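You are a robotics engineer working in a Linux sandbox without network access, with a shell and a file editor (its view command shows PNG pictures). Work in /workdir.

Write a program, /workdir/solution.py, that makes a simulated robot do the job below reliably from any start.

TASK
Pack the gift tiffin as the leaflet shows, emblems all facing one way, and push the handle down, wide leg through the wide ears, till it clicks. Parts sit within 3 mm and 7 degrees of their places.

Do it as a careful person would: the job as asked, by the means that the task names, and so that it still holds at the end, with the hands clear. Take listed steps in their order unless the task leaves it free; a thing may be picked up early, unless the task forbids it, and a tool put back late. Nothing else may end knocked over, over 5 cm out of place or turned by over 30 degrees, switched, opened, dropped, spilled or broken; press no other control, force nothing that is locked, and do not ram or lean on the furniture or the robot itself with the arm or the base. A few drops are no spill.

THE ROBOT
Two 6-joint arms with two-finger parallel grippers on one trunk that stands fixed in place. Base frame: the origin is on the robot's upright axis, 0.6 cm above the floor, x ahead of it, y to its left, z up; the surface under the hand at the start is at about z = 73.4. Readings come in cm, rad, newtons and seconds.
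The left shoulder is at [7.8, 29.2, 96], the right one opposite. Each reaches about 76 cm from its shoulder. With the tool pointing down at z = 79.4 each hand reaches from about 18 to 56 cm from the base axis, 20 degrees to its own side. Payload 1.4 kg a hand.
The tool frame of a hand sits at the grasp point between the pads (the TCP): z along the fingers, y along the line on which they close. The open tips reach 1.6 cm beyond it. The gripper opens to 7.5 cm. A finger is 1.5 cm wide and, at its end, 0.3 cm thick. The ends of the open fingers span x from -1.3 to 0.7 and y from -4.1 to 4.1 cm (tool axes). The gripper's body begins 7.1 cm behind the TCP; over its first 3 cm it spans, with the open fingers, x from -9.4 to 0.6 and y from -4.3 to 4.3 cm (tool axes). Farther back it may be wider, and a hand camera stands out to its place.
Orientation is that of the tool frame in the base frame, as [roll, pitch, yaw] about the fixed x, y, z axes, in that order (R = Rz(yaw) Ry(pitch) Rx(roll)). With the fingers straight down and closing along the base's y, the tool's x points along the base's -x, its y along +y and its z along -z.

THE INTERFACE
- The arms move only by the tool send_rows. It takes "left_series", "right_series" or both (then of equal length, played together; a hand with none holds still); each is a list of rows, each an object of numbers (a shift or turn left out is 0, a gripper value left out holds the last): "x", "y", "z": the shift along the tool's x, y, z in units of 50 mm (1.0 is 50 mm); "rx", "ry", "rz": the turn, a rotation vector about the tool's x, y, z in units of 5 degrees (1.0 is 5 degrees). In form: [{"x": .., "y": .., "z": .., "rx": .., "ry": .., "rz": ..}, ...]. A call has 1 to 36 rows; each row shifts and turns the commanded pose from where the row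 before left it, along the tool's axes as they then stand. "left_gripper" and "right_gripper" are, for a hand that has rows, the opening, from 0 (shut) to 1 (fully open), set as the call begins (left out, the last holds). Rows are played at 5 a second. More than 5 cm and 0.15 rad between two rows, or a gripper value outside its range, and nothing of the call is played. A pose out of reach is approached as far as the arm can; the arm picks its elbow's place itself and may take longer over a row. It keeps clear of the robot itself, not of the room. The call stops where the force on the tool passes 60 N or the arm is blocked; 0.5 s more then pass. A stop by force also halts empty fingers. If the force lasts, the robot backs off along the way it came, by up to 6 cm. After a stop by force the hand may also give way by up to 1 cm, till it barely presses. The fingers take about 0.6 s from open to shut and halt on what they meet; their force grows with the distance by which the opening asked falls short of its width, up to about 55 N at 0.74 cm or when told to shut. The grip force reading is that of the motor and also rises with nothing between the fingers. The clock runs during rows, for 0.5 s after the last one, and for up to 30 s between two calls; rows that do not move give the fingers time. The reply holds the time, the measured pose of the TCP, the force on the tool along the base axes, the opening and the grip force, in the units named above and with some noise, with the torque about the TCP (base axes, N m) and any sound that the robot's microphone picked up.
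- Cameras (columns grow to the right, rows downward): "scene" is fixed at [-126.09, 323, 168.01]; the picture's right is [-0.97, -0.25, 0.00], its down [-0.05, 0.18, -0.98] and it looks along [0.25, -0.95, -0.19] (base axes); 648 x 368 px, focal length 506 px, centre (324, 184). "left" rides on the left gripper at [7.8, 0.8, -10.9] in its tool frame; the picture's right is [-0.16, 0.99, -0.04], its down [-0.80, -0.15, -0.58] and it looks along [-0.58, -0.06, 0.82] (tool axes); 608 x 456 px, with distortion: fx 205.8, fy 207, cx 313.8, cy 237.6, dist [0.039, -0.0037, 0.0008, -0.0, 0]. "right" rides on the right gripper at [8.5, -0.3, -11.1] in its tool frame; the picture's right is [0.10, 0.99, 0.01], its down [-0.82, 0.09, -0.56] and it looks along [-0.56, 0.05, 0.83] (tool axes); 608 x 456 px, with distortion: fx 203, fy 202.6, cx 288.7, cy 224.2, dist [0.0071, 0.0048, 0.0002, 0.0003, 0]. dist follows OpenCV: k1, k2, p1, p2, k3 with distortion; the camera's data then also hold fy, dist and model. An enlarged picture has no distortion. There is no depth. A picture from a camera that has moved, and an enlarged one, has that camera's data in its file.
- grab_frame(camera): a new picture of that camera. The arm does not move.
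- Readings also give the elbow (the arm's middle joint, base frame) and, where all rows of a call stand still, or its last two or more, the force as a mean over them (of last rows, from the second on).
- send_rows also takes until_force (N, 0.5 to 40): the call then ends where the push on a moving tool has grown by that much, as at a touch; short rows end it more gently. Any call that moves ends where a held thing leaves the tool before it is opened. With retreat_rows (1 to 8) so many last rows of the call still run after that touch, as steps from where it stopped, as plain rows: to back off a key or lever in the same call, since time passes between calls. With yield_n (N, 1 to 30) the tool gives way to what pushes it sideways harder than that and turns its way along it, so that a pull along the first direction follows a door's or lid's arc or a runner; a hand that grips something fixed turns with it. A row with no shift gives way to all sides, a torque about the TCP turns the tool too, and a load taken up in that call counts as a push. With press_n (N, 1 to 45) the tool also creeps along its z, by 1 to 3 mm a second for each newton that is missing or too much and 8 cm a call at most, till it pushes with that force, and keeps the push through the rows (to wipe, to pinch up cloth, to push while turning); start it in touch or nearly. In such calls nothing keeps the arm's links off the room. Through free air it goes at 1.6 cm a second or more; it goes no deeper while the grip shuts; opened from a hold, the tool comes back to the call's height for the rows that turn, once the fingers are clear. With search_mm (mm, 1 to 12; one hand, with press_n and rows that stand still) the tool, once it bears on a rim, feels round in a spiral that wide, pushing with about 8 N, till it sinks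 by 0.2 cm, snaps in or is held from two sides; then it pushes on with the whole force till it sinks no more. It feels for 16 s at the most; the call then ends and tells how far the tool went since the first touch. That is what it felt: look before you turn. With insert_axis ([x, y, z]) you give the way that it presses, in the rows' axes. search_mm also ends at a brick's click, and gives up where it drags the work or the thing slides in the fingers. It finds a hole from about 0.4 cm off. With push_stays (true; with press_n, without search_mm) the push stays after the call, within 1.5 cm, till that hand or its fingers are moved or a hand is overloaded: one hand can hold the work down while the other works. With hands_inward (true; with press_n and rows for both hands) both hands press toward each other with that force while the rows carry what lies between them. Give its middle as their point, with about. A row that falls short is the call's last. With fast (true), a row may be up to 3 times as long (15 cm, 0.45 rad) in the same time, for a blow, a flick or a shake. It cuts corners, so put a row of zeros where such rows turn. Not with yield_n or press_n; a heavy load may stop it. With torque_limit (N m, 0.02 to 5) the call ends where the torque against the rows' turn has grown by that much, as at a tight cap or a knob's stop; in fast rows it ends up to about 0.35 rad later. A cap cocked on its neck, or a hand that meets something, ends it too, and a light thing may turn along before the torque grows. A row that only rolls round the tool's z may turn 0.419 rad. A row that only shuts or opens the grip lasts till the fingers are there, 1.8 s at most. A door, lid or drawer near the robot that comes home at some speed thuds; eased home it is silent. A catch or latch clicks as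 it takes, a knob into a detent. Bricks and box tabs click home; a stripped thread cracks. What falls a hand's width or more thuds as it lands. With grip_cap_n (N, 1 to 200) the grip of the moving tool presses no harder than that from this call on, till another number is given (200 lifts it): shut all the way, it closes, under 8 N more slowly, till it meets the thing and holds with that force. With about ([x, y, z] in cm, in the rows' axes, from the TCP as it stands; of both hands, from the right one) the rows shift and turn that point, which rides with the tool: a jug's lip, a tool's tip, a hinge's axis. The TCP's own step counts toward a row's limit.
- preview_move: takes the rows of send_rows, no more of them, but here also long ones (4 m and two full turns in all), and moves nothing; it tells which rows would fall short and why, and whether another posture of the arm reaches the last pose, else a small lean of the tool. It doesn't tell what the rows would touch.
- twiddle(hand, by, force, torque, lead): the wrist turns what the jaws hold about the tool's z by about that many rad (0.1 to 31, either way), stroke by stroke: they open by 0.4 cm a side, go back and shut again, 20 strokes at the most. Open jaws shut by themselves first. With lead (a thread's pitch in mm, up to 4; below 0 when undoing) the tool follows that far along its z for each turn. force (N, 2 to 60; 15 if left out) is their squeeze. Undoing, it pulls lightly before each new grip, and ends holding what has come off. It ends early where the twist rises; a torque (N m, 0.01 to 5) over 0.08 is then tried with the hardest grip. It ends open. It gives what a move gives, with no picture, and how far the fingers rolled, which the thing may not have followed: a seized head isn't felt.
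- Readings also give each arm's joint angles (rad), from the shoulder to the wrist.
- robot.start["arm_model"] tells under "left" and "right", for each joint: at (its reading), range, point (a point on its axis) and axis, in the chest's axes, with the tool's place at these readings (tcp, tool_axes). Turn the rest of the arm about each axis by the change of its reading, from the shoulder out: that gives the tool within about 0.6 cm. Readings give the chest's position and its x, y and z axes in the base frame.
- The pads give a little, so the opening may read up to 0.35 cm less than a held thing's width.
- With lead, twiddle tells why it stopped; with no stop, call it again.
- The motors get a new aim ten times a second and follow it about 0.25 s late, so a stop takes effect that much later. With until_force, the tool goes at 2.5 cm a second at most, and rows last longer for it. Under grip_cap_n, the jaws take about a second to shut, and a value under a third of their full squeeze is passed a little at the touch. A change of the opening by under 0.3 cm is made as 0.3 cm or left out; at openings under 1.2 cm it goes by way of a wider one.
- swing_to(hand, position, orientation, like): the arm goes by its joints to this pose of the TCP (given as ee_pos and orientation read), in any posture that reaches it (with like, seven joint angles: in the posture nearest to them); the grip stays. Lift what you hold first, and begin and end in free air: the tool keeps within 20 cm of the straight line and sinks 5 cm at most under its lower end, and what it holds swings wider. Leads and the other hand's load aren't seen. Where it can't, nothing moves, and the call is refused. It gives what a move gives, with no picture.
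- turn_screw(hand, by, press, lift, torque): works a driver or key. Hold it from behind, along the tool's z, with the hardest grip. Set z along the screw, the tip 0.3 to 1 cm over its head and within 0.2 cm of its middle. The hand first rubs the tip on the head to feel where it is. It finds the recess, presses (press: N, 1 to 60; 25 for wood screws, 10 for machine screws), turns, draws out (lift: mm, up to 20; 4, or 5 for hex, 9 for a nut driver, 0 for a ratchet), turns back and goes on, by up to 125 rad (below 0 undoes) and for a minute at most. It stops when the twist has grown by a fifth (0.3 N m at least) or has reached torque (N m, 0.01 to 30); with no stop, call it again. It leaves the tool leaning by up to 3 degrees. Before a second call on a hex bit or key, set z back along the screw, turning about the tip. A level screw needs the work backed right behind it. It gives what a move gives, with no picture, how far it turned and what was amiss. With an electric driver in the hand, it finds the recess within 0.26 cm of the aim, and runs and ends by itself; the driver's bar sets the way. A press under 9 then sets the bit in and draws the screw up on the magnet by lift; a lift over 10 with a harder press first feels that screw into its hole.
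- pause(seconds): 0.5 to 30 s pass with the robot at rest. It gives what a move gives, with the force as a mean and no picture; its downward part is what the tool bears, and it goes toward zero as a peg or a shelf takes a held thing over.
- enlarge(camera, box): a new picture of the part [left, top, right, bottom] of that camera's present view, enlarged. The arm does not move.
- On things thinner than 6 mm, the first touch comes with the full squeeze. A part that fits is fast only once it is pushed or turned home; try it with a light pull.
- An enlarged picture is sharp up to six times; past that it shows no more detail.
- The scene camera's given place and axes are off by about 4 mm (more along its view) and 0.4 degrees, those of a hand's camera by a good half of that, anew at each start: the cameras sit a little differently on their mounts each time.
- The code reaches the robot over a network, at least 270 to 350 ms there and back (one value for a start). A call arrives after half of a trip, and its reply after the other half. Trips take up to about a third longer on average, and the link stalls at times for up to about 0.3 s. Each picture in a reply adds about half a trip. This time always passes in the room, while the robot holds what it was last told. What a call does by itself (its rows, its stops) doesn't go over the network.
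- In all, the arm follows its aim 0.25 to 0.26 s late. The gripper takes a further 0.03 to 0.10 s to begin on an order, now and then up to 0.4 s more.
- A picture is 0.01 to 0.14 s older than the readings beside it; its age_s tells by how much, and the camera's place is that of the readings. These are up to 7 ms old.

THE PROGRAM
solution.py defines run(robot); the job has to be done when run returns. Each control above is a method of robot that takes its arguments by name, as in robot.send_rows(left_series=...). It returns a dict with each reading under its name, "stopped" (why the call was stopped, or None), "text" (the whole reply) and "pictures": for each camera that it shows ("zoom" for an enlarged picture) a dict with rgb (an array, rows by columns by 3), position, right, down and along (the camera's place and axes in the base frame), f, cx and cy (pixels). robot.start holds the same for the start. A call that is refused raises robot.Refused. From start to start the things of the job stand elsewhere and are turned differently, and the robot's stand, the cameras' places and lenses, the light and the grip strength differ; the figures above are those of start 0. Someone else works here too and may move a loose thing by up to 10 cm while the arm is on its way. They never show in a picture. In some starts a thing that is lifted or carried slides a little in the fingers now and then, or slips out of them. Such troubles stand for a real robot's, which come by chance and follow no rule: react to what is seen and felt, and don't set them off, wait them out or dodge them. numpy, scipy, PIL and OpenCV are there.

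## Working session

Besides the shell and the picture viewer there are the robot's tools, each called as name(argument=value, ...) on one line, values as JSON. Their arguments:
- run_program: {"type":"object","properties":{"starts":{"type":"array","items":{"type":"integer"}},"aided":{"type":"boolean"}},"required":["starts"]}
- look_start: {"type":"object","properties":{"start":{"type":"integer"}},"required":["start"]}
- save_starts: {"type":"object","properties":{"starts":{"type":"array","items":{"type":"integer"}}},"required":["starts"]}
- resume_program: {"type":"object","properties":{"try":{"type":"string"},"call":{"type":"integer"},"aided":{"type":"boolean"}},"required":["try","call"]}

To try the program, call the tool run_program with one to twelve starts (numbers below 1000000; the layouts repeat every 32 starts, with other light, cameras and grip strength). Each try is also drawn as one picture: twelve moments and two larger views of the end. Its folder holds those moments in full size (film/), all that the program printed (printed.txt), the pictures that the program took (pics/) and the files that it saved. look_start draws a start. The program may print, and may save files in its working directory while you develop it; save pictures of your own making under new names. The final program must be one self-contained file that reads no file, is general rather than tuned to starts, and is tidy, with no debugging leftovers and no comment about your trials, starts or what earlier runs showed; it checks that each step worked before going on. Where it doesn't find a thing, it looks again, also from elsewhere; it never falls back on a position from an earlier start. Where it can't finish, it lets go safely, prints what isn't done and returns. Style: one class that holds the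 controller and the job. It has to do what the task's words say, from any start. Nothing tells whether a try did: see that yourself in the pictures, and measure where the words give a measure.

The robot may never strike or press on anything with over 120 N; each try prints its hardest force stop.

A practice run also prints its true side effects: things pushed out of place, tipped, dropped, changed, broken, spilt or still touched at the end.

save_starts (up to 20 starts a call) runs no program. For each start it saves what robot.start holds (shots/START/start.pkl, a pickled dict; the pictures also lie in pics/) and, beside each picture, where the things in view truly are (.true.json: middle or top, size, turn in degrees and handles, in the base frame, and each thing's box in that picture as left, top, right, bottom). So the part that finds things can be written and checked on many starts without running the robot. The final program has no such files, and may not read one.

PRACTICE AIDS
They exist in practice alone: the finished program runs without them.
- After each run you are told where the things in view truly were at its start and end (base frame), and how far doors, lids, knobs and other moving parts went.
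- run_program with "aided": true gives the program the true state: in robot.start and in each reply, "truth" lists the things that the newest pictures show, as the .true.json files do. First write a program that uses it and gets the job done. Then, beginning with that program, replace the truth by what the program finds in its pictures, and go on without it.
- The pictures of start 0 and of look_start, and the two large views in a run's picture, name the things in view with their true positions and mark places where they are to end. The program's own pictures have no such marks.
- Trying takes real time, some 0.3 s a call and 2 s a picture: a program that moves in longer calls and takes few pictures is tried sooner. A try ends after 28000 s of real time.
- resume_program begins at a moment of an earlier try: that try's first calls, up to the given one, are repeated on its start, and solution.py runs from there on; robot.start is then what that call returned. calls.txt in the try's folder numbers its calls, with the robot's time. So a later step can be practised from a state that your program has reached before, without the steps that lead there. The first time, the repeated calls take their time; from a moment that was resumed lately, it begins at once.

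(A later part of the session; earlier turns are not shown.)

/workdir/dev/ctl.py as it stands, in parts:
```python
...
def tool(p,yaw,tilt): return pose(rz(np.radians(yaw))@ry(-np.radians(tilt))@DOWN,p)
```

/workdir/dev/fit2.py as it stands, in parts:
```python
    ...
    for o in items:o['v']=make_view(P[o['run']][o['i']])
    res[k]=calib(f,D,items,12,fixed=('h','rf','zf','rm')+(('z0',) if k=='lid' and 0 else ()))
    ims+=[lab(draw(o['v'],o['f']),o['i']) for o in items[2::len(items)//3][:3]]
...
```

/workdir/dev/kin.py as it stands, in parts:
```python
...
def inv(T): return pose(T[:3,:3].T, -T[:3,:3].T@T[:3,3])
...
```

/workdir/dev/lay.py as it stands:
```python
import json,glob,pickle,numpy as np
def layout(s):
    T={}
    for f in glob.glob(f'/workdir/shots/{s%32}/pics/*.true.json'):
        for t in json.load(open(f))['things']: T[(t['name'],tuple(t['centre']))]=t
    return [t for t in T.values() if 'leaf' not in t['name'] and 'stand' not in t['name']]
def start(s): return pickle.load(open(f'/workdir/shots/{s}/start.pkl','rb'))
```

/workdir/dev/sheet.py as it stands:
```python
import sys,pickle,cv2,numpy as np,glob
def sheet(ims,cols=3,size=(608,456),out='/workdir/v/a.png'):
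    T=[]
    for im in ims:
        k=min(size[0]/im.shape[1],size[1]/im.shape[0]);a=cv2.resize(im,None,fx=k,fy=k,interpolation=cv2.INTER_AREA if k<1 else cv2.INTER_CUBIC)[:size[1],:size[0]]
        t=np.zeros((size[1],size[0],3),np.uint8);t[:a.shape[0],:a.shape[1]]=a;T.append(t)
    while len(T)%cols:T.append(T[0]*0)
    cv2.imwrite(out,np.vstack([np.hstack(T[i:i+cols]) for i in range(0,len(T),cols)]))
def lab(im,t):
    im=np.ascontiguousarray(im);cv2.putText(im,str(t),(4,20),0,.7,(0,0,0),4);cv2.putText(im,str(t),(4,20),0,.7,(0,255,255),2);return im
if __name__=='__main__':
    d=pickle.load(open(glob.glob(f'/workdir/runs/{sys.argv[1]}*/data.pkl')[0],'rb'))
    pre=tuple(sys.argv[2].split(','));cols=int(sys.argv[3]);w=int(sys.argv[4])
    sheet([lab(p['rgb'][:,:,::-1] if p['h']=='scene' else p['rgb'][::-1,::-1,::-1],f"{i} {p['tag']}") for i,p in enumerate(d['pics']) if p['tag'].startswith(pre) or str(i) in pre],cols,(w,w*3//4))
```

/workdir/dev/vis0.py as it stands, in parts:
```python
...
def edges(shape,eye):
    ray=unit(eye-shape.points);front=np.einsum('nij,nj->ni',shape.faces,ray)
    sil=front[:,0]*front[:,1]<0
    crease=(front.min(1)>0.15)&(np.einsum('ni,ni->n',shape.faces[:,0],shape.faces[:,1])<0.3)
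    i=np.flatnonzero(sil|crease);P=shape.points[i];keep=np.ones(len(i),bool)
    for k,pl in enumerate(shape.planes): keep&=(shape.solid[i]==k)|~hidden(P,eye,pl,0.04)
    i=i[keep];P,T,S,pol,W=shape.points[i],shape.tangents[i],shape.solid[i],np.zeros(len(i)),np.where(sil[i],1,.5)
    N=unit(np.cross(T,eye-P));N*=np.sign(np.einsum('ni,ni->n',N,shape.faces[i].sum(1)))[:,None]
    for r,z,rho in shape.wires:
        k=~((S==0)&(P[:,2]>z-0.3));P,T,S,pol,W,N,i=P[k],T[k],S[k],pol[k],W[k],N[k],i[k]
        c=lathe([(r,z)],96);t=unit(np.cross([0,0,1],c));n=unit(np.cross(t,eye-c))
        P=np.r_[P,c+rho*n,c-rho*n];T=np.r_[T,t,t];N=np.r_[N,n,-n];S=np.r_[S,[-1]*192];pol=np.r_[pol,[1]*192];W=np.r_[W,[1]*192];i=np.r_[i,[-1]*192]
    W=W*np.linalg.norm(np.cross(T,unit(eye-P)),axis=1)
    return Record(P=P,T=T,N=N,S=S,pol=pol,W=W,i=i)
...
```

View /workdir/v/a.png

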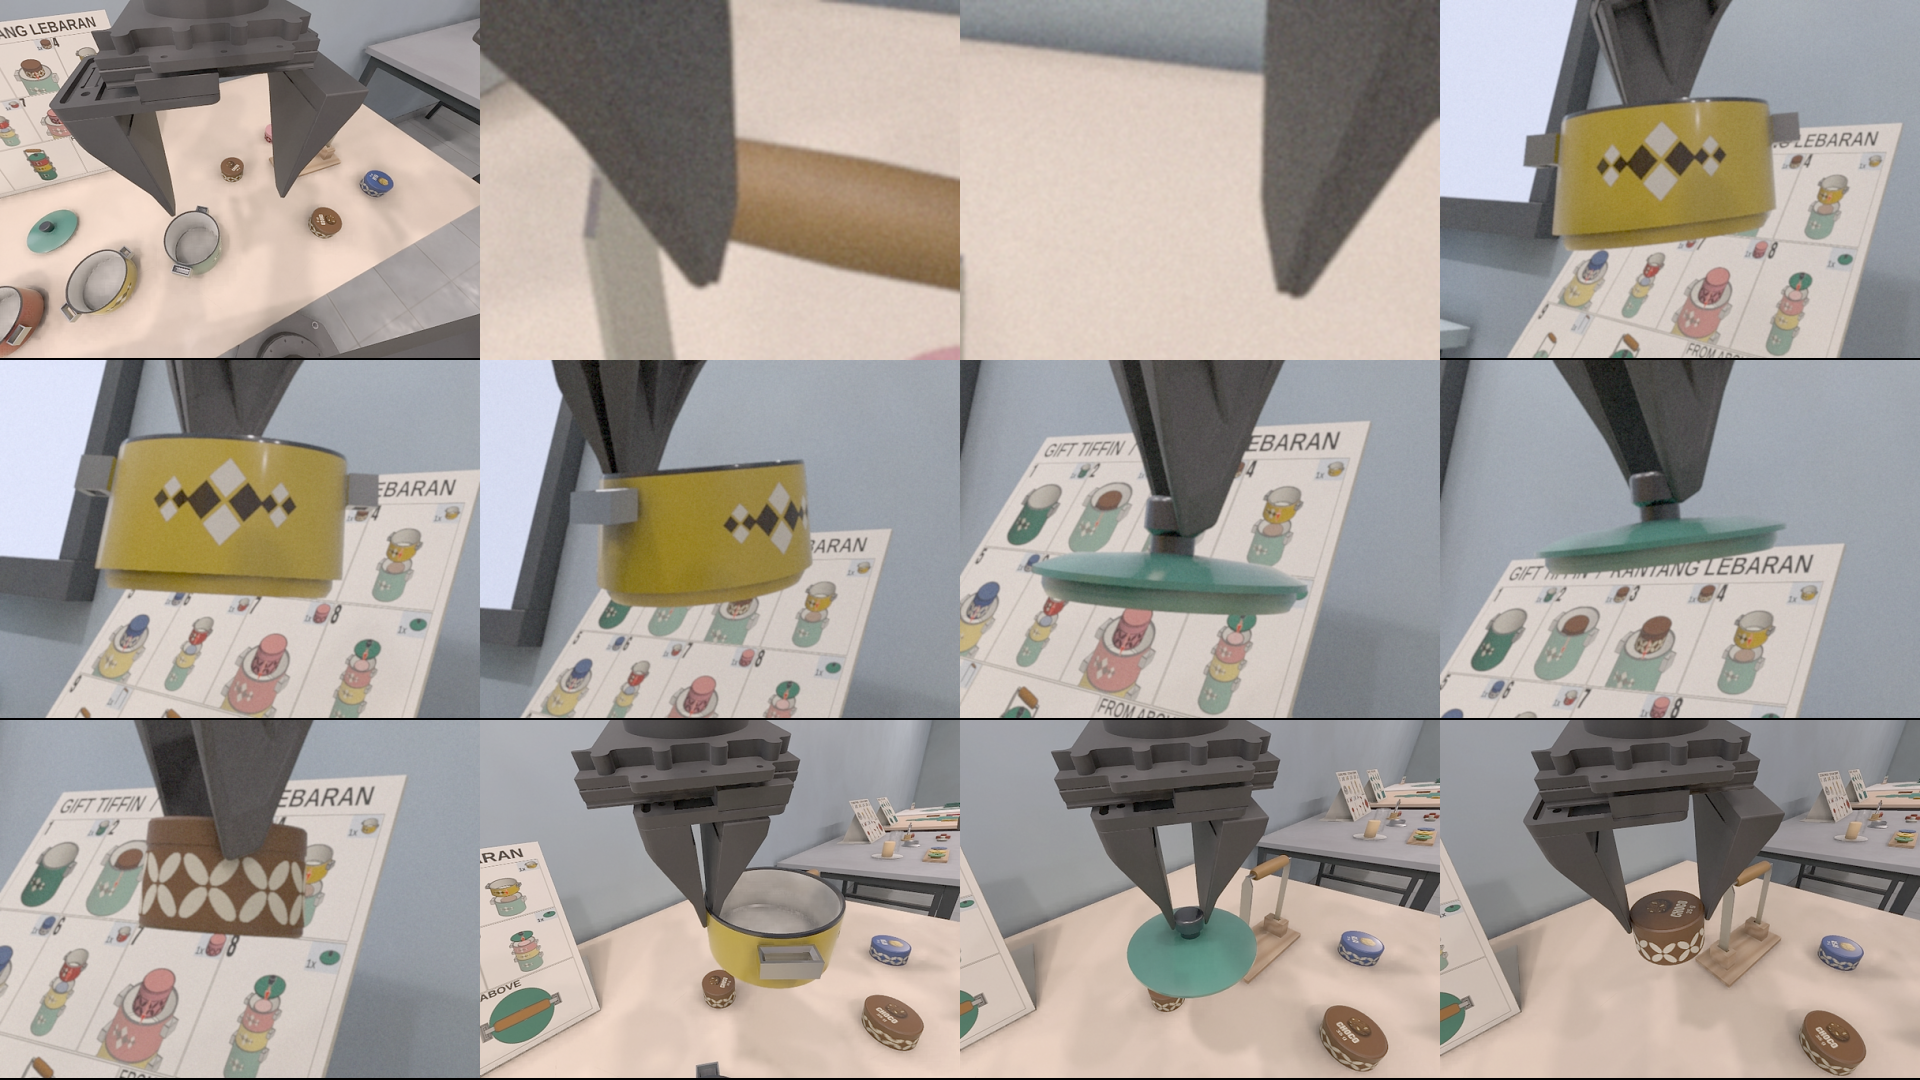

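```bash
cd /workdir/src && cat > a_geometry.py <<'E'
"""Packs the gift tiffin: three tins, four tubs, the lid and the handle.

The hand cameras find each part by fitting its outline. The same sightings calibrate both arms,
the table's height and the size of the parts. Lengths are in cm, angles in rad, and poses are
4 x 4 matrices, most functions taking stacks of them.
"""
import copy
import itertools
from types import SimpleNamespace as Record

import cv2
import numpy as np
from numpy.linalg import inv, norm
from scipy.ndimage import gaussian_filter1d
from scipy.spatial import ConvexHull
from scipy.spatial.transform import Rotation

X, Y, Z = range(3)
DEG = np.pi / 180


# ---------------------------------------------------------------- Poses

def shift(x=0.0, y=0.0, z=0.0):
    offset = np.stack(np.broadcast_arrays(x, y, z), axis=-1)
    pose = np.tile(np.eye(4), offset.shape[:-1] + (1, 1))
    pose[..., :3, 3] = offset
    return pose


def turn(axis, angle):
    i, j = (axis + 1) % 3, (axis + 2) % 3
    pose = np.tile(np.eye(4), np.shape(angle) + (1, 1))
    pose[..., i, i] = pose[..., j, j] = np.cos(angle)
    pose[..., j, i], pose[..., i, j] = np.sin(angle), -np.sin(angle)
    return pose


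def from_vector(vector):
    """The pose with the position vector[:3] and the rotation vector vector[3:]."""
    pose = shift(*vector[:3])
    pose[:3, :3] = Rotation.from_rotvec(vector[3:]).as_matrix()
    return pose


def difference(a, b):
    """Shift and rotation vector that lead from pose b to pose a, in the outer axes."""
    rotation = Rotation.from_matrix((a @ inv(b))[..., :3, :3]).as_rotvec()
    return np.concatenate([a[..., :3, 3] - b[..., :3, 3], rotation], axis=-1)


def displaced(pose, vector):
    """The pose shifted, and turned about its own origin, by a vector as difference() gives."""
    return shift(*pose[:3, 3]) @ from_vector(vector) @ shift(*-pose[:3, 3]) @ pose


def apply(pose, points):
    return np.atleast_2d(points) @ np.swapaxes(pose[..., :3, :3], -1, -2) + pose[..., None, :3, 3]


def yaw_of(pose):
    return np.arctan2(pose[..., 1, 0], pose[..., 0, 0])


def lean_of(pose):
    return np.arccos(np.clip(pose[..., 2, 2], -1, 1))


def levelled(pose):
    return shift(*pose[:3, 3]) @ turn(Z, yaw_of(pose))


def unit(vector):
    return vector / np.maximum(norm(vector, axis=-1, keepdims=True), 1e-12)


def grid(*axes):
    """All combinations of the given values, as one flat array for each axis."""
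    return [values.ravel() for values in np.meshgrid(*axes, indexing="ij")]


E
cat > b_arms.py <<'E'
# ---------------------------------------------------------------- Arms

SHOULDERS = {"left": np.array([6.0, 30.0, 96.0]), "right": np.array([6.0, -30.0, 96.0])}
LINKS = [(shift(), Z), (shift(2.0), Y), (shift(z=26.4), Y), (shift(24.5, 0, 6.0), Y),
         (shift(7.4), Z), (shift(), X)]
FLANGE = turn(Y, 90 * DEG) @ shift(4.4, 0, 16.63)
JOINT_LOW = np.array([-2.58, -1.536, -1.536, -1.536, -1.536, -2.059])
JOINT_HIGH = np.array([2.58, 2.059, 1.483, 1.536, 1.536, 2.059])
TIP = 1.6
FULL_OPENING = 7.5


def joint_frames(hand, joints):
    """The frames of the six joints and, last, that of the tool."""
    frames = [shift(*SHOULDERS[hand])]
    for k, (link, axis) in enumerate(LINKS):
        frames.append(frames[-1] @ link @ turn(axis, joints[..., k]))
    return frames[1:] + [frames[-1] @ FLANGE]


def solve_joints(hand, tool):
    """The joint angles for a tool pose, and the least angle left to a limit or to full stretch."""
    wrist = shift(*-SHOULDERS[hand]) @ tool @ inv(FLANGE)
    swing = np.arctan2(wrist[..., 1, 3], wrist[..., 0, 3])
    wrist = turn(Z, -swing) @ wrist
    pitch = np.arctan2(-wrist[..., 2, 0], wrist[..., 0, 0])
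    sway = np.arcsin(np.clip(wrist[..., 1, 0], -1, 1))
    roll = np.arctan2(-wrist[..., 1, 2], wrist[..., 1, 1])
    out = wrist[..., 0, 3] - 2.0 - 7.4 * np.cos(pitch)
    up = wrist[..., 2, 3] + 7.4 * np.sin(pitch)
    upper, fore = 26.4, np.hypot(24.5, 6.0)
    bend = np.arccos(np.clip((out**2 + up**2 - upper**2 - fore**2) / (2 * upper * fore), -1, 1))
    lift = np.arctan2(out, up) - np.arctan2(fore * np.sin(bend), upper + fore * np.cos(bend))
    elbow = bend - np.arctan2(24.5, 6.0)
    joints = np.stack([swing, lift, elbow, pitch - lift - elbow, sway, roll], axis=-1)
    slack = np.minimum(joints - JOINT_LOW, JOINT_HIGH - joints).min(axis=-1)
    return joints, np.minimum(slack, (bend - 0.2) / 2)


def pointing(heading, tilt):
    """The tool's orientation with the fingers tilted from straight down toward a heading."""
    return turn(Z, heading) @ turn(Y, np.pi - tilt)


def rows_along(poses):
    steps = difference(inv(poses[:-1]) @ poses[1:], np.eye(4)) / ([5.0] * 3 + [5 * DEG] * 3)
    return [dict(zip(("x", "y", "z", "rx", "ry", "rz"), map(float, step))) for step in steps]


E
cat > c_shapes.py <<'E'
# ---------------------------------------------------------------- Shapes

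def lathe(profile, count=48):
    angles = np.arange(count) * 2 * np.pi / count
    return np.array([(r * np.cos(a), r * np.sin(a), z) for r, z in profile for a in angles])


def block(xs, ys, zs):
    return np.array(list(itertools.product(xs, ys, zs)), float)


def make_shape(solids, rim=None, **facts):
    """A union of convex solids, with points along all their edges.

    rim is the radius, height and half width of a dark band round the top of the first solid.
    """
    samples, planes = [], []
    for index, corners in enumerate(solids):
        hull = ConvexHull(corners)
        normals = hull.equations[:, :3]
        planes.append(np.unique(hull.equations.round(5), axis=0))
        for (face, k), other in np.ndenumerate(hull.neighbors):
            if other > face and normals[face] @ normals[other] < 0.99999:
                a, b = corners[np.delete(hull.simplices[face], k)]
                count = max(1, round(norm(b - a) / 0.25))
                samples += [[*(a + (b - a) * (n + 0.5) / count), *(b - a),
                             *normals[face], *normals[other], index] for n in range(count)]
    samples = np.array(samples)
    return Record(solids=solids, planes=planes, rim=rim, points=samples[:, :3],
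                  tangents=unit(samples[:, 3:6]), faces=samples[:, 6:12].reshape(-1, 2, 3),
                  solid=samples[:, 12].astype(int), **facts)


E
cat > e_vision.py <<'E'
# ---------------------------------------------------------------- Pictures

def make_view(picture):
    """A picture as brightness and two colour differences; `clear` marks what is not covered."""
    rgb = np.asarray(picture["rgb"], np.float32)
    red, green, blue = cv2.split(np.sqrt(rgb / max(float(np.percentile(rgb, 80)), 40.0) + 0.03))
    image = cv2.merge([(red + green + blue) / 3, red - green, (red + green) / 2 - blue])
    return Record(rgb=rgb, image=cv2.GaussianBlur(image, (0, 0), 0.8), focal=picture["f"],
                  centre=np.array([picture["cx"], picture["cy"]]) - 0.5,
                  clear=np.pad(np.ones(np.subtract(rgb.shape[:2], 8), np.uint8), 4))


def project(view, points):
    return points[..., :2] / np.maximum(points[..., 2:], 0.5) * view.focal + view.centre


def pixels_at(image, pixels):
    column, row = np.moveaxis(np.rint(pixels).astype(int), -1, 0)
    return image[row.clip(0, image.shape[0] - 1), column.clip(0, image.shape[1] - 1)]


def area_of(view, solids, margin):
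    """The pixels that convex solids, given in the camera's frame, cover with a margin in cm."""
    area = np.zeros_like(view.clear)
    for corners in solids:
        if corners[:, 2].max() > 1:
            hull = cv2.convexHull(project(view, corners).astype(np.int32))
            width = int(2 * abs(margin) * view.focal / max(corners[:, 2].mean(), 8)) + 1
            cv2.fillConvexPoly(area, hull, 1)
            cv2.polylines(area, [hull], True, int(margin > 0), width)
    return area


def hidden_by(planes, points, eye):
    near = points @ planes[:, :3].T + planes[:, 3] - 0.04
    far = planes[:, :3] @ eye + planes[:, 3] - 0.04
    share = near / np.where(near == far, 1e-9, near - far)
    enter = np.where(near > 0, np.where(far > 0, 2, share), 0).max(axis=1)
    leave = np.where((near <= 0) & (far > 0), share, 1).min(axis=1)
    return enter < leave


def outline(view, shape, pose, above):
    """The edges that a shape shows above a height of its own, and where they lie in the view."""
    eye = inv(pose)[:3, 3]
    facing = np.einsum("nij,nj->ni", shape.faces, unit(eye - shape.points))
    contour = facing.prod(axis=1) < 0
    crease = (facing.min(axis=1) > 0.15) & (shape.faces.prod(axis=1).sum(axis=1) < 0.3)
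    below = shape.rim[1] - 0.3 if shape.rim else np.inf
    heights = shape.points[:, 2]
    keep = np.flatnonzero((contour | crease) & (heights > above) & (heights < below))
    for index, planes in enumerate(shape.planes):
        others = keep[shape.solid[keep] != index]
        keep = np.setdiff1d(keep, others[hidden_by(planes, shape.points[others], eye)])
    points, tangents, solid = shape.points[keep], shape.tangents[keep], shape.solid[keep]
    weight = np.where(contour[keep], 1.0, 0.5)
    if shape.rim:
        ring = lathe([shape.rim[:2]], 96)
        along = unit(np.cross([0, 0, 1], ring))
        across = shape.rim[2] * unit(np.cross(along, eye - ring))
        points = np.r_[points, ring + across, ring - across]
        tangents = np.r_[tangents, along, -along]
        solid, weight = np.r_[solid, [-1] * 192], np.r_[weight, [1.0] * 192]
    seen = apply(pose, points)
    pixels = project(view, seen)
    along = unit(project(view, apply(pose, points + 0.01 * tangents)) - pixels)
    return Record(points=points, seen=seen, pixels=pixels, along=along, solid=solid,
                  across=along[:, ::-1] * [-1, 1], dark=solid < 0,
                  weight=weight * norm(np.cross(tangents, unit(eye - points)), axis=1))


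def edge_field(image):
    """For each pixel, the doubled direction of its edge and the direction of rising brightness."""
    image = cv2.GaussianBlur(image, (0, 0), 0.7)
    gx, gy = cv2.Sobel(image, -1, 1, 0) / 8, cv2.Sobel(image, -1, 0, 1) / 8
    xx, yy, xy = (gx * gx).sum(axis=2), (gy * gy).sum(axis=2), (gx * gy).sum(axis=2)
    energy = xx + yy + 0.02**2
    return np.dstack([(xx - yy) / energy, 2 * xy / energy,
                      gx[..., 0] / np.sqrt(energy), gy[..., 0] / np.sqrt(energy)])


def edge_pattern(across, dark):
    """What edge_field() holds on an edge with the given normal, or on the side of a dark band."""
    x, y = across.T
    return np.where(np.c_[dark], np.c_[0 * across, across], np.c_[x*x - y*y, 2*x*y, 0 * across])


def slide_outline(view, shape, poses, reach, above):
    """Each pose slid across the view to where its outline fits best; the best ones first."""
    depths = apply(poses, shape.middle)[:, 0, 2]
    cell = max(1.0, 0.11 * view.focal / depths.mean())
    small = [cv2.resize(image, None, fx=1 / cell, fy=1 / cell, interpolation=cv2.INTER_AREA)
             for image in (view.image, view.clear)]
    span = int(reach * view.focal / depths.mean() / cell) + 1
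    field = np.pad(edge_field(small[0]) * small[1][..., None], [[2 * span], [2 * span], [0]])
    found = []
    for pose, depth in zip(poses, depths):
        edges = outline(view, shape, pose, above)
        cells = np.rint((edges.pixels + 0.5) / cell - 0.5).astype(int) + span
        pattern = np.float32(edge_pattern(edges.across, edges.dark) * np.c_[edges.weight])
        inside = ((cells >= 0) & (cells < np.add(small[1].shape[::-1], 2 * span))).all(axis=1)
        score = np.zeros((2 * span + 1, 2 * span + 1), np.float32)
        for (x, y), wanted in zip(cells[inside], pattern[inside]):
            score += field[y:y + 2 * span + 1, x:x + 2 * span + 1] @ wanted
        offset = np.subtract(cv2.minMaxLoc(score)[3], span) * cell * depth / view.focal
        found.append((score.max() / edges.weight.sum(), shift(*offset) @ pose))
    return [pose for _, pose in sorted(found, key=lambda entry: -entry[0])]


def nearest_edges(view, edges, spread):
    """For each point of an outline, the pixels across it to a picture edge, and how sure it is."""
    steps = np.arange(-int(2.5 * spread) - 4, int(2.5 * spread) + 5.0)
    line = edges.pixels[:, None] + edges.across[:, None] * steps[:, None]
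    profile = np.mean([cv2.remap(view.image, np.float32(line + side * edges.along[:, None]), None,
                                 cv2.INTER_LINEAR, borderMode=cv2.BORDER_REPLICATE)
                       for side in (-3, -1.5, 0, 1.5, 3)], axis=0)
    slope = gaussian_filter1d(profile, 1.0, axis=1, order=1, mode="nearest")
    size = norm(slope, axis=2)
    before, here, after = size[:, :-2], size[:, 1:-1], size[:, 2:]
    peak = (here > before) & (here >= after) & (here > 0.006)
    peak &= ~np.c_[edges.dark] | (slope[:, 1:-1, 0] > 0)
    merit = peak * here / (here + 0.03) * np.exp(-0.5 * (steps[1:-1] / spread)**2)
    best = np.arange(len(merit)), merit.argmax(axis=1)
    before, here, after, peak = before[best], here[best], after[best], peak[best]
    fraction = 0.5 * (before - after) / np.minimum(before - 2 * here + after, -1e-9)
    return steps[1:-1][best[1]] + peak * fraction, peak * here / (here + 0.015)


def snap_outline(view, shape, pose, above, doubt, spreads=(0.2, 0.14, 0.1, 0.07, 0.05, 0.04, 0.04)):
    """Draws an outline onto the picture's edges; doubt is how far it may turn about each axis."""
    first = pose
    for spread in spreads:
        edges = outline(view, shape, pose, above)
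        zoom = view.focal / np.maximum(edges.seen[:, 2], 3)
        width = max(1.5, spread * zoom.mean())
        offset, sure = nearest_edges(view, edges, width)
        shown = edges.weight * pixels_at(view.clear, edges.pixels)
        rays = (edges.pixels - view.centre) / view.focal
        normals = np.c_[edges.across, -(edges.across * rays).sum(axis=1)]
        miss = offset / zoom / norm(normals, axis=1).clip(1)
        normals = unit(normals) @ pose[:3, :3]
        slopes = np.c_[normals, np.cross(edges.points, normals)]
        spring = np.r_[[0.02] * 3, (2.5 * spread / np.array(doubt))**2]
        back, step = difference(inv(pose) @ first, np.eye(4)), np.zeros(6)
        for _ in range(5):
            weight = sure * shown / (1 + ((miss - slopes @ step) * 2 * zoom / width)**2)**2
            information = slopes.T @ (slopes * weight[:, None])
            step = np.linalg.solve(information + np.diag(spring),
                                   slopes.T @ (weight * miss) + spring * back)
        pose = pose @ from_vector(step)
    close = np.exp(-((miss - slopes @ step) / np.maximum(0.06, 1.4 / zoom))**4)
    met = shown * close * (sure > 0)
    return Record(pose=pose, information=information / 0.12**2, met=met.sum(),
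                  support=met.sum() / max(shown.sum(), 1), shown=shown.sum() / edges.weight.sum())


E
cd ../dev && cat > lib.py <<'E'
import glob
for f in sorted(glob.glob('/workdir/src/*.py')): exec(compile(open(f).read(),f,'exec'))
import pickle,json,time,sys
from sheet import sheet,lab
np.set_printoptions(precision=3,suppress=True,linewidth=170)
def cam_of(p):
    C=shift(*p['position']);C[:3,:3]=Rotation.from_matrix(np.c_[p['right'],p['down'],p['along']]).as_matrix();return C
def undist(p,k=1):
    K=np.array([[p['f'],0,p['cx']-.5],[0,p['fy'],p['cy']-.5],[0,0,1]]);K2=np.array([[p['f']*k,0,p['cx']*k-.5],[0,p['f']*k,p['cy']*k-.5],[0,0,1]])
    m=cv2.initUndistortRectifyMap(K,np.array(p['dist'],float),None,K2,(608*k,456*k),cv2.CV_32FC1)
    return {**p,'rgb':cv2.remap(p['rgb'],*m,cv2.INTER_CUBIC),'f':p['f']*k,'cx':p['cx']*k,'cy':p['cy']*k}
def draw(v,shape,M,above=-9,k=1,im=None,flip=True):
    if im is None:
        im=(255*(v.rgb[:,:,::-1]/max(np.percentile(v.rgb,99),100)).clip(0,1)**.7*(.75+.25*v.clear[...,None])).astype(np.uint8)
        im=cv2.resize(im,None,fx=k,fy=k,interpolation=cv2.INTER_CUBIC)
    e=outline(v,shape,M,above);z=v.focal/e.seen[:,2];o,s=nearest_edges(v,e,max(1.5,.04*z.mean()))
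    for u,g,c in zip(e.pixels,(s>0)&(abs(o)<np.maximum(.06*z,1.4)),pixels_at(v.clear,e.pixels)):
        cv2.circle(im,tuple(np.rint(((u+.5)*k-.5)*16).astype(int).clip(-1e6,1e6).astype(int)),int(20*k**.5),(255,128,0) if not c else (0,255,0) if g else (0,0,255),-1,cv2.LINE_AA,4)
    return im[::-1,::-1] if flip else im
E
cat > cal.py <<'E'
from lib import *
def calib(f,D,items,its=8,fixed=(),doubt=(.05,.05,.05)):
    """items: dict(v,M,above); solves the dims D of shape factory f"""
    D=dict(D);names=[n for n in D if n not in fixed]
    for it in range(its):
        S,rim=f(D);sh=make_shape(S,rim);dS=[f({**D,n:D[n]+.01}) for n in names]
        # displacement of each edge sample: interpolate between the two corners of its edge
        dP=np.zeros((len(sh.points),len(names),3))
        for i,(p,t,k) in enumerate(zip(sh.points,sh.tangents,sh.solid)):
            d=S[k]-p;a=d@t;on=norm(d-np.outer(a,t),axis=1)<1e-6
            ia=np.where(on&(a<0),a,-99).argmax();ib=np.where(on&(a>0),a,99).argmin();w=-a[ia]/(a[ib]-a[ia])
            dP[i]=[((s[k][ia]*(1-w)+s[k][ib]*w)-p)/.01 for s,_ in dS]
        from scipy.spatial import cKDTree
        tree=cKDTree(sh.points);H=np.eye(len(names))*3;b=np.zeros(len(names));sup=[]
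        for o in items:
            v=o['v'];r=snap_outline(v,sh,o['M'],o.get('above',-9),doubt);M=o['M']=r.pose;o['support']=r.support;o['info']=r.information;sup.append(r.support)
            if r.support<.45 and it>2: continue
            e=outline(v,sh,M,o.get('above',-9));z=v.focal/e.seen[:,2];sp=.12 if it<its-4 else .05;wd=max(1.5,sp*z.mean());off,sure=nearest_edges(v,e,wd)
            n=np.c_[e.across,-(e.across*(e.pixels-v.centre)/v.focal).sum(1)];res=off/z/norm(n,axis=1);g=unit(n)@M[:3,:3];J=np.c_[g,np.cross(e.points,g)]
            w=sure*e.weight*pixels_at(v.clear,e.pixels)/(1+(res/sp)**2)**2
            Jd=np.einsum('nki,ni->nk',dP[tree.query(e.points)[1]],g)
            if rim:
                dr=(np.array([r_ for _,r_ in dS])-rim)/.01;k=e.dark
                Jd[k]=np.c_[(unit(e.points[k]*[1,1,0])*g[k]).sum(1),g[k,2],np.ones(k.sum())]@dr.T
            B=J.T@(Jd*w[:,None]);A=J.T@(J*w[:,None])+np.diag(np.r_[[o.get('kp',1e-2)]*3,(.1/np.array(doubt))**2]);c=J.T@(w*res)
            if 'M0' in o: c[:3]+=o['kp']*(inv(M)@o['M0'])[:3,3]
            H+=Jd.T@(Jd*w[:,None])-B.T@np.linalg.solve(A,B);b+=Jd.T@(w*res)-B.T@np.linalg.solve(A,c)
        x=np.linalg.solve(H,b)
        for n,dx in zip(names,x): D[n]=round(float(D[n]+np.clip(dx*1.2,-.15,.15)),3)
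    print(np.percentile(sup,[0,10,50,90]),D)
    return D,make_shape(*f(D))
def tin(D):
    s=[lathe([(D['r'],D['zb']),(D['r'],D['h']-.02)]),block([D['ei'],D['eo']],[-D['en'],D['en']],[D['e0'],D['e1']]),block([-D['ei'],-D['eo']],[-D['ew'],D['ew']],[D['e0'],D['e1']]),lathe([(4.05,0),(4.27,.22),(4.27,D['zb']+.1)])]
    return s,(D['rr'],D['rz'],D['rho'])
def tub(D): return [lathe([(D['rb'],D['zb']),(D['r'],D['z1']),(D['r2'],2.35),(D['r2'],D['z2']),(D['rt'],3.1)])],None
def lid(D): return [lathe([(D['r'],D['z0']),(D['r'],D['z1']),(D['rm'],D['zm']),(0.9,D['z2'])]),lathe([(D['k0'],D['kz0']),(D['k1'],D['kz1']),(D['k2'],3.0)],24),lathe([(4.05,0),(4.27,.22),(4.27,.6)])],None
DIM={'deep':(tin,dict(zb=.3,r=4.62,h=7.5,ei=4.65,eo=5.87,en=1.03,ew=1.41,e0=5.09,e1=6.91,rho=.125,rr=4.52,rz=7.4)),
     'flat':(tin,dict(zb=.6,r=4.62,h=4.8,ei=4.65,eo=5.87,en=1.03,ew=1.41,e0=3.0,e1=4.13,rho=.125,rr=4.52,rz=4.7)),
     'tub':(tub,dict(rb=2.6,zb=0,r=2.68,z1=.15,r2=2.745,z2=2.95,rt=2.6)),
     'lid':(lid,dict(r=4.64,z0=.55,z1=.69,rm=3,zm=1.15,z2=1.5,k0=.95,kz0=2.1,k1=1.03,kz1=2.8,k2=.85))}
if __name__=='__main__':
  fits=pickle.load(open('fits2.pkl','rb'));P={r:pickle.load(open(f'/workdir/runs/{r}/data.pkl','rb'))['pics'] for r in ('007_start1','007_start8')}
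  ims=[];res={}
  for k,(f,D) in DIM.items():
    items=[o for o in fits if o['kind']==k]
    for o in items:o['v']=make_view(P[o['run']][o['i']])
    res[k],sh=calib(f,D,items,8,fixed=('h','rr','rz','rm','z0','r2')+(('r',) if k=='lid' else ())+(('zb',) if k=='tub' else ()))
    items.sort(key=lambda o:o['support'])
    ims+=[lab(draw(o['v'],sh,o['M']),'%d %.2f'%(o['i'],o['support'])) for o in (items[1],items[len(items)//4],items[len(items)//2])]
    for o in items: del o['v']
  pickle.dump(fits,open('fits3.pkl','wb'));sheet(ims,3,(560,420))
E
time python3 cal.py
```

```text
[0.744 0.769 0.851 0.909] {'zb': 0.199, 'r': 4.674, 'h': 7.5, 'ei': 4.657, 'eo': 5.876, 'en': 1.071, 'ew': 1.458, 'e0': 5.14, 'e1': 6.957, 'rho': 0.125, 'rr': 4.52, 'rz': 7.4}
[0.688 0.807 0.863 0.917] {'zb': 0.519, 'r': 4.657, 'h': 4.8, 'ei': 4.618, 'eo': 5.843, 'en': 1.024, 'ew': 1.4, 'e0': 3.016, 'e1': 4.156, 'rho': 0.122, 'rr': 4.52, 'rz': 4.7}
[0.267 0.713 0.969 0.985] {'rb': 2.66, 'zb': 0, 'r': 2.669, 'z1': -0.009, 'r2': 2.745, 'z2': 2.95, 'rt': 2.592}
[0.527 0.749 0.934 0.97 ] {'r': 4.64, 'z0': 0.55, 'z1': 0.595, 'rm': 3, 'zm': 1.15, 'z2': 1.5, 'k0': 1.035, 'kz0': 1.817, 'k1': 1.028, 'kz1': 2.712, 'k2': 0.687}
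real	0m36.390s
user	0m35.345s
sys	0m1.169s
```

View /workdir/v/a.png

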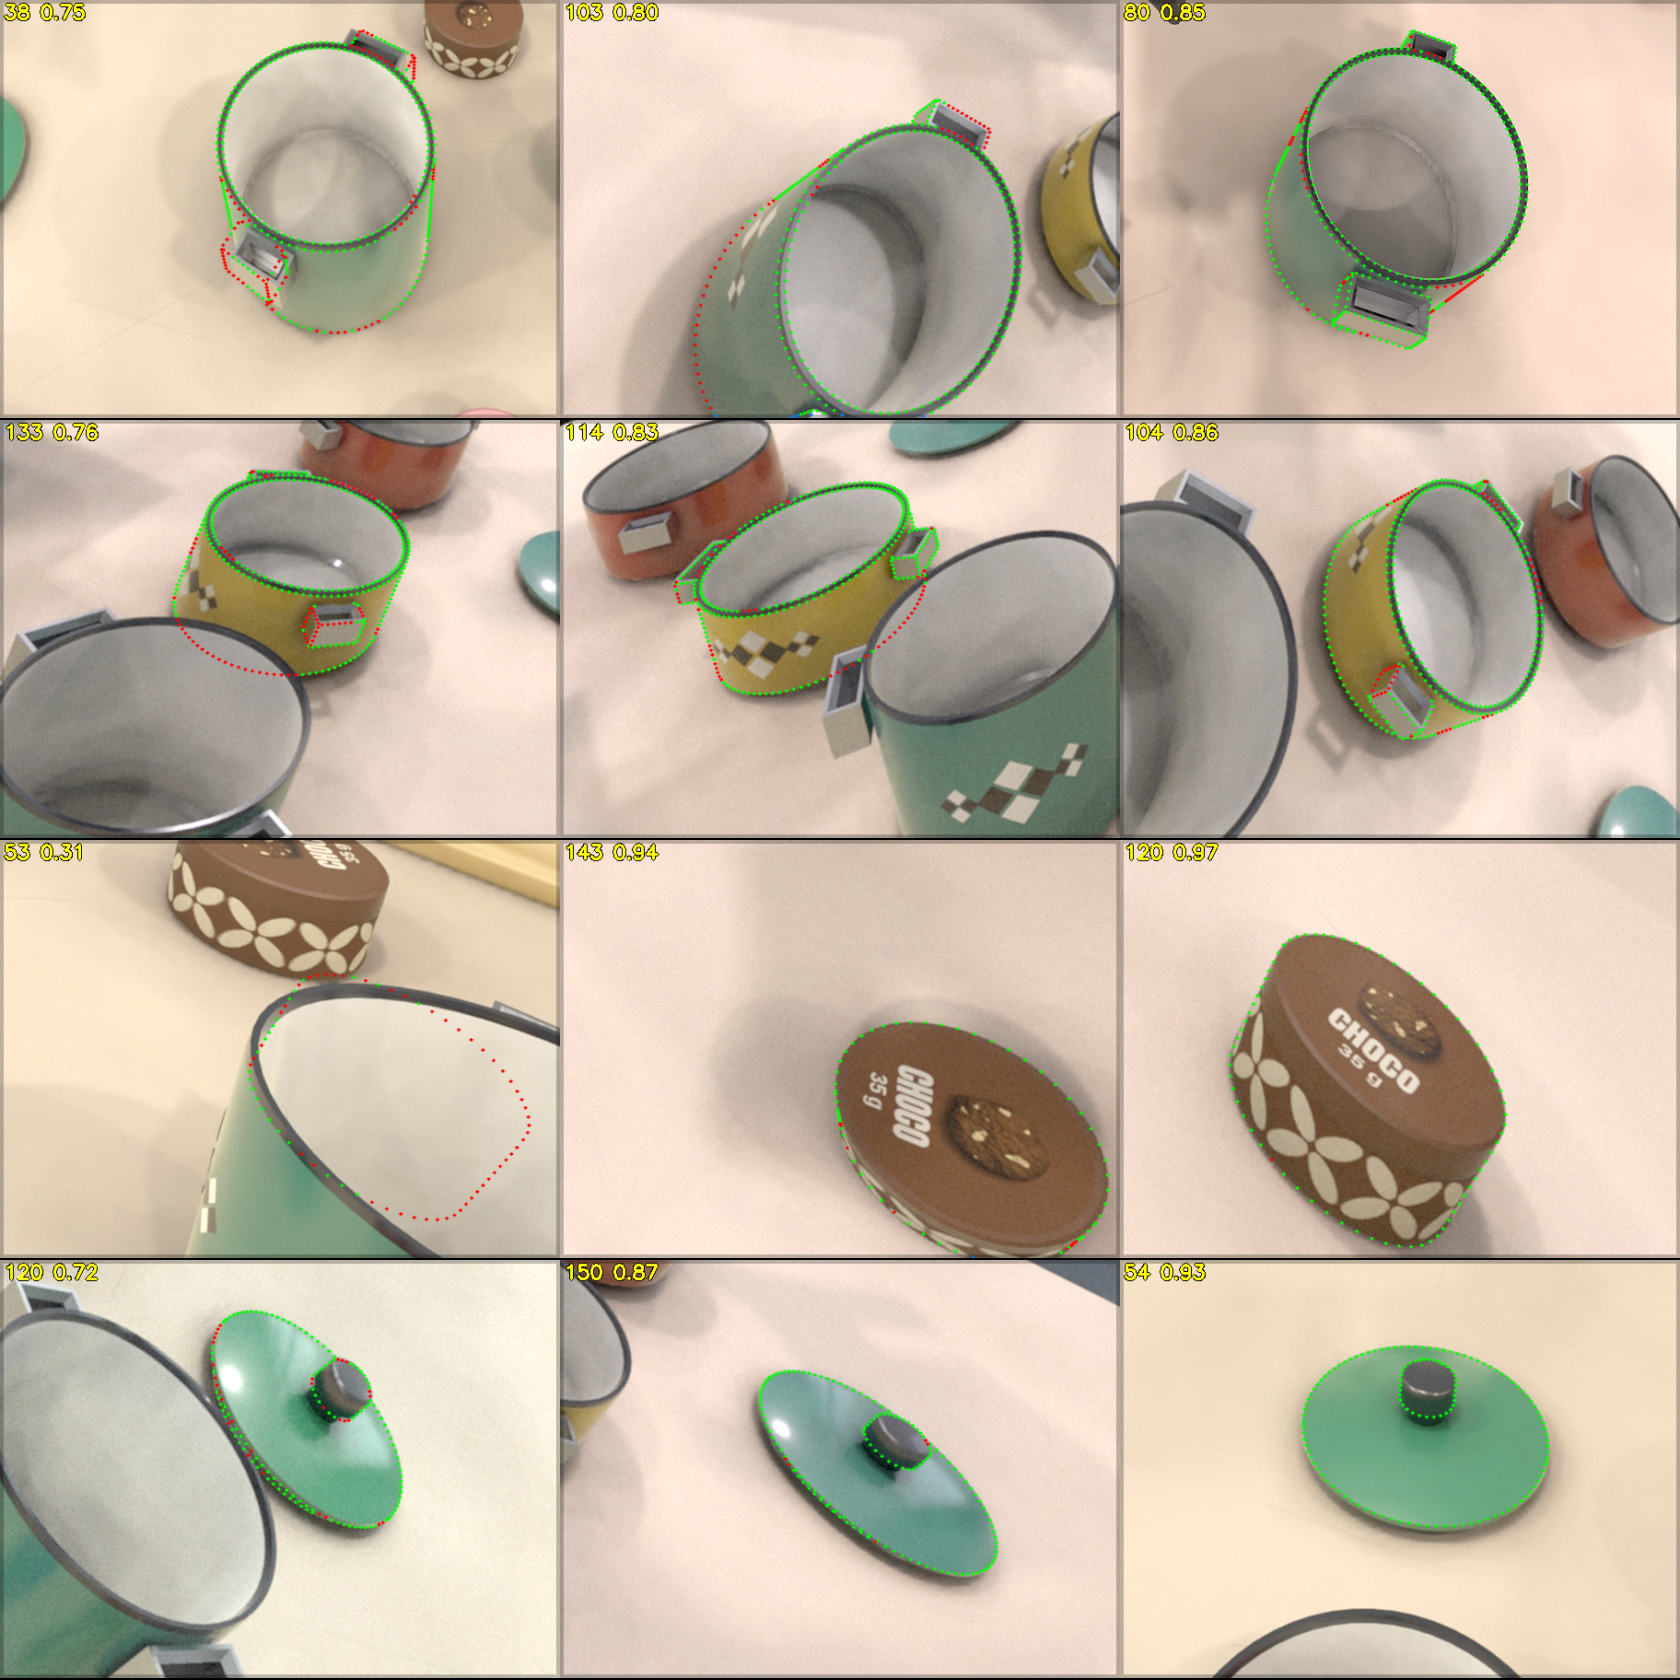

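```bash
cd /workdir/dev && python3 - <<'E'
import re
s=open('../src/e_vision.py').read()
s=s.replace("""        across = shape.rim[2] * unit(np.cross(along, eye - ring))
""","""        across = unit(np.cross(along, eye - ring))
        across *= np.c_[norm(across[:, :2], axis=1) * shape.rim[2] + abs(across[:, 2]) * shape.rim[3] + shape.rim[4]]
""")
open('../src/e_vision.py','w').write(s)
s=open('cal.py').read()
s=s.replace("g[k,2],np.ones(k.sum())]","g[k,2],norm(g[k,:2],axis=1),abs(g[k,2]),np.ones(k.sum())]")
s=s.replace("    return s,(D['rr'],D['rz'],D['rho'])","""    for sg,w in((1,D['en']),(-1,D['ew'])): s.append(np.r_[block([sg*D['mi'],sg*D['mo']],[-w+D['mw'],w-D['mw']],[D['e1']+.045]),[[sg*5.25,0,D['e1']+.042]]])
    return s,(D['rr'],D['rz'],D['ra'],D['rb'],D['rho'])""")
s=s.replace("rho=.125","mi=4.8,mo=5.7,mw=.16,ra=.05,rb=.05,rho=.06").replace("'h','rr','rz','rm'","'h','rr','rz','rm'")
s=s.replace("  for k,(f,D) in DIM.items():\n","  for k,(f,D) in list(DIM.items())[:2]:\n").replace("fits2.pkl","fits3.pkl").replace("items,8,","items,12,")
open('cal.py','w').write(s)
E
time python3 cal.py
cat > cal2.py <<'E'
from cal import *
from lay import *
def rp(r,h):
    T=shift(*r[h+'_ee_pos']);T[:3,:3]=Rotation.from_euler('xyz',r[h+'_orientation']).as_matrix();return T
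def fingers(D):
    one=np.r_[block([D['xb'],D['xf']],[0,D['t0']],[1.6]),block([D['xb1'],D['xf']],[0,D['t1']],[-1.2])]+[0,3.745,0]
    return [one,one*[1,-1,1]],None
D=dict(xb=-.7,xf=.6,t0=.3,xb1=-3.5,t1=.7);sh=make_shape(*fingers(D),middle=np.zeros(3));items=[]
for s in range(32):
    r=start(s)
    for h in SHOULDERS:
        p=r['pictures'][h];q=undist(p,2);q['rgb']=q['rgb'][250:650,300:900];q['cx']-=300;q['cy']-=250
        v=make_view(q);M0=inv(cam_of(p))@rp(r,h)
        M=slide_outline(v,sh,shift(z=np.arange(-1,1.1,.25))@M0,1,-1.1)[0]
        items.append(dict(v=v,M=M,M0=M0,kp=.3,above=-1.1,s=s))
D,sh=calib(fingers,D,items,8,fixed=('xf',),doubt=(.002,)*3)
e=np.array([(inv(o['M0'])@o['M'])[:3,3] for o in items]);print('tool',e.mean(0),e.std(0));e=np.array([(o['M']-o['M0'])[:3,3] for o in items]);print('cam',e.mean(0),e.std(0));print(e[[2,3,16,17]])
items.sort(key=lambda o:o['support'])
sheet([lab(draw(o['v'],sh,o['M'],-1.1),'%d %.2f'%(o['s'],o['support'])) for o in items[:4]+items[30:32]],3,(600,400),out='../v/b.png')
E
python3 cal2.py
```

```text
[0.681 0.838 0.92  0.964] {'zb': 0.3, 'r': 4.62, 'h': 7.5, 'ei': 4.65, 'eo': 5.87, 'en': 1.03, 'ew': 1.41, 'e0': 5.09, 'e1': 6.91, 'mi': 4.8, 'mo': 5.7, 'mw': 0.16, 'ra': 0.204, 'rb': 0.147, 'rho': -0.115, 'rr': 4.52, 'rz': 7.4}
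[0.8   0.867 0.922 0.963] {'zb': 0.6, 'r': 4.62, 'h': 4.8, 'ei': 4.65, 'eo': 5.87, 'en': 1.03, 'ew': 1.41, 'e0': 3.0, 'e1': 4.13, 'mi': 4.8, 'mo': 5.7, 'mw': 0.16, 'ra': 0.226, 'rb': 0.142, 'rho': -0.129, 'rr': 4.52, 'rz': 4.7}
[0.713 0.871 0.933 0.951] {'xb': -0.531, 'xf': 0.6, 't0': 0.258, 'xb1': -2.681, 't1': 0.771}
tool [ 0.031 -0.041 -0.064] [0.178 0.149 0.207]
cam [-0.038  0.017 -0.067] [0.149 0.139 0.236]
[[-0.248  0.101  0.023]
 [ 0.114  0.123 -0.317]
 [-0.231  0.319  0.294]
 [-0.053  0.082 -0.434]]
real	0m35.505s
user	0m34.834s
sys	0m0.740s
```

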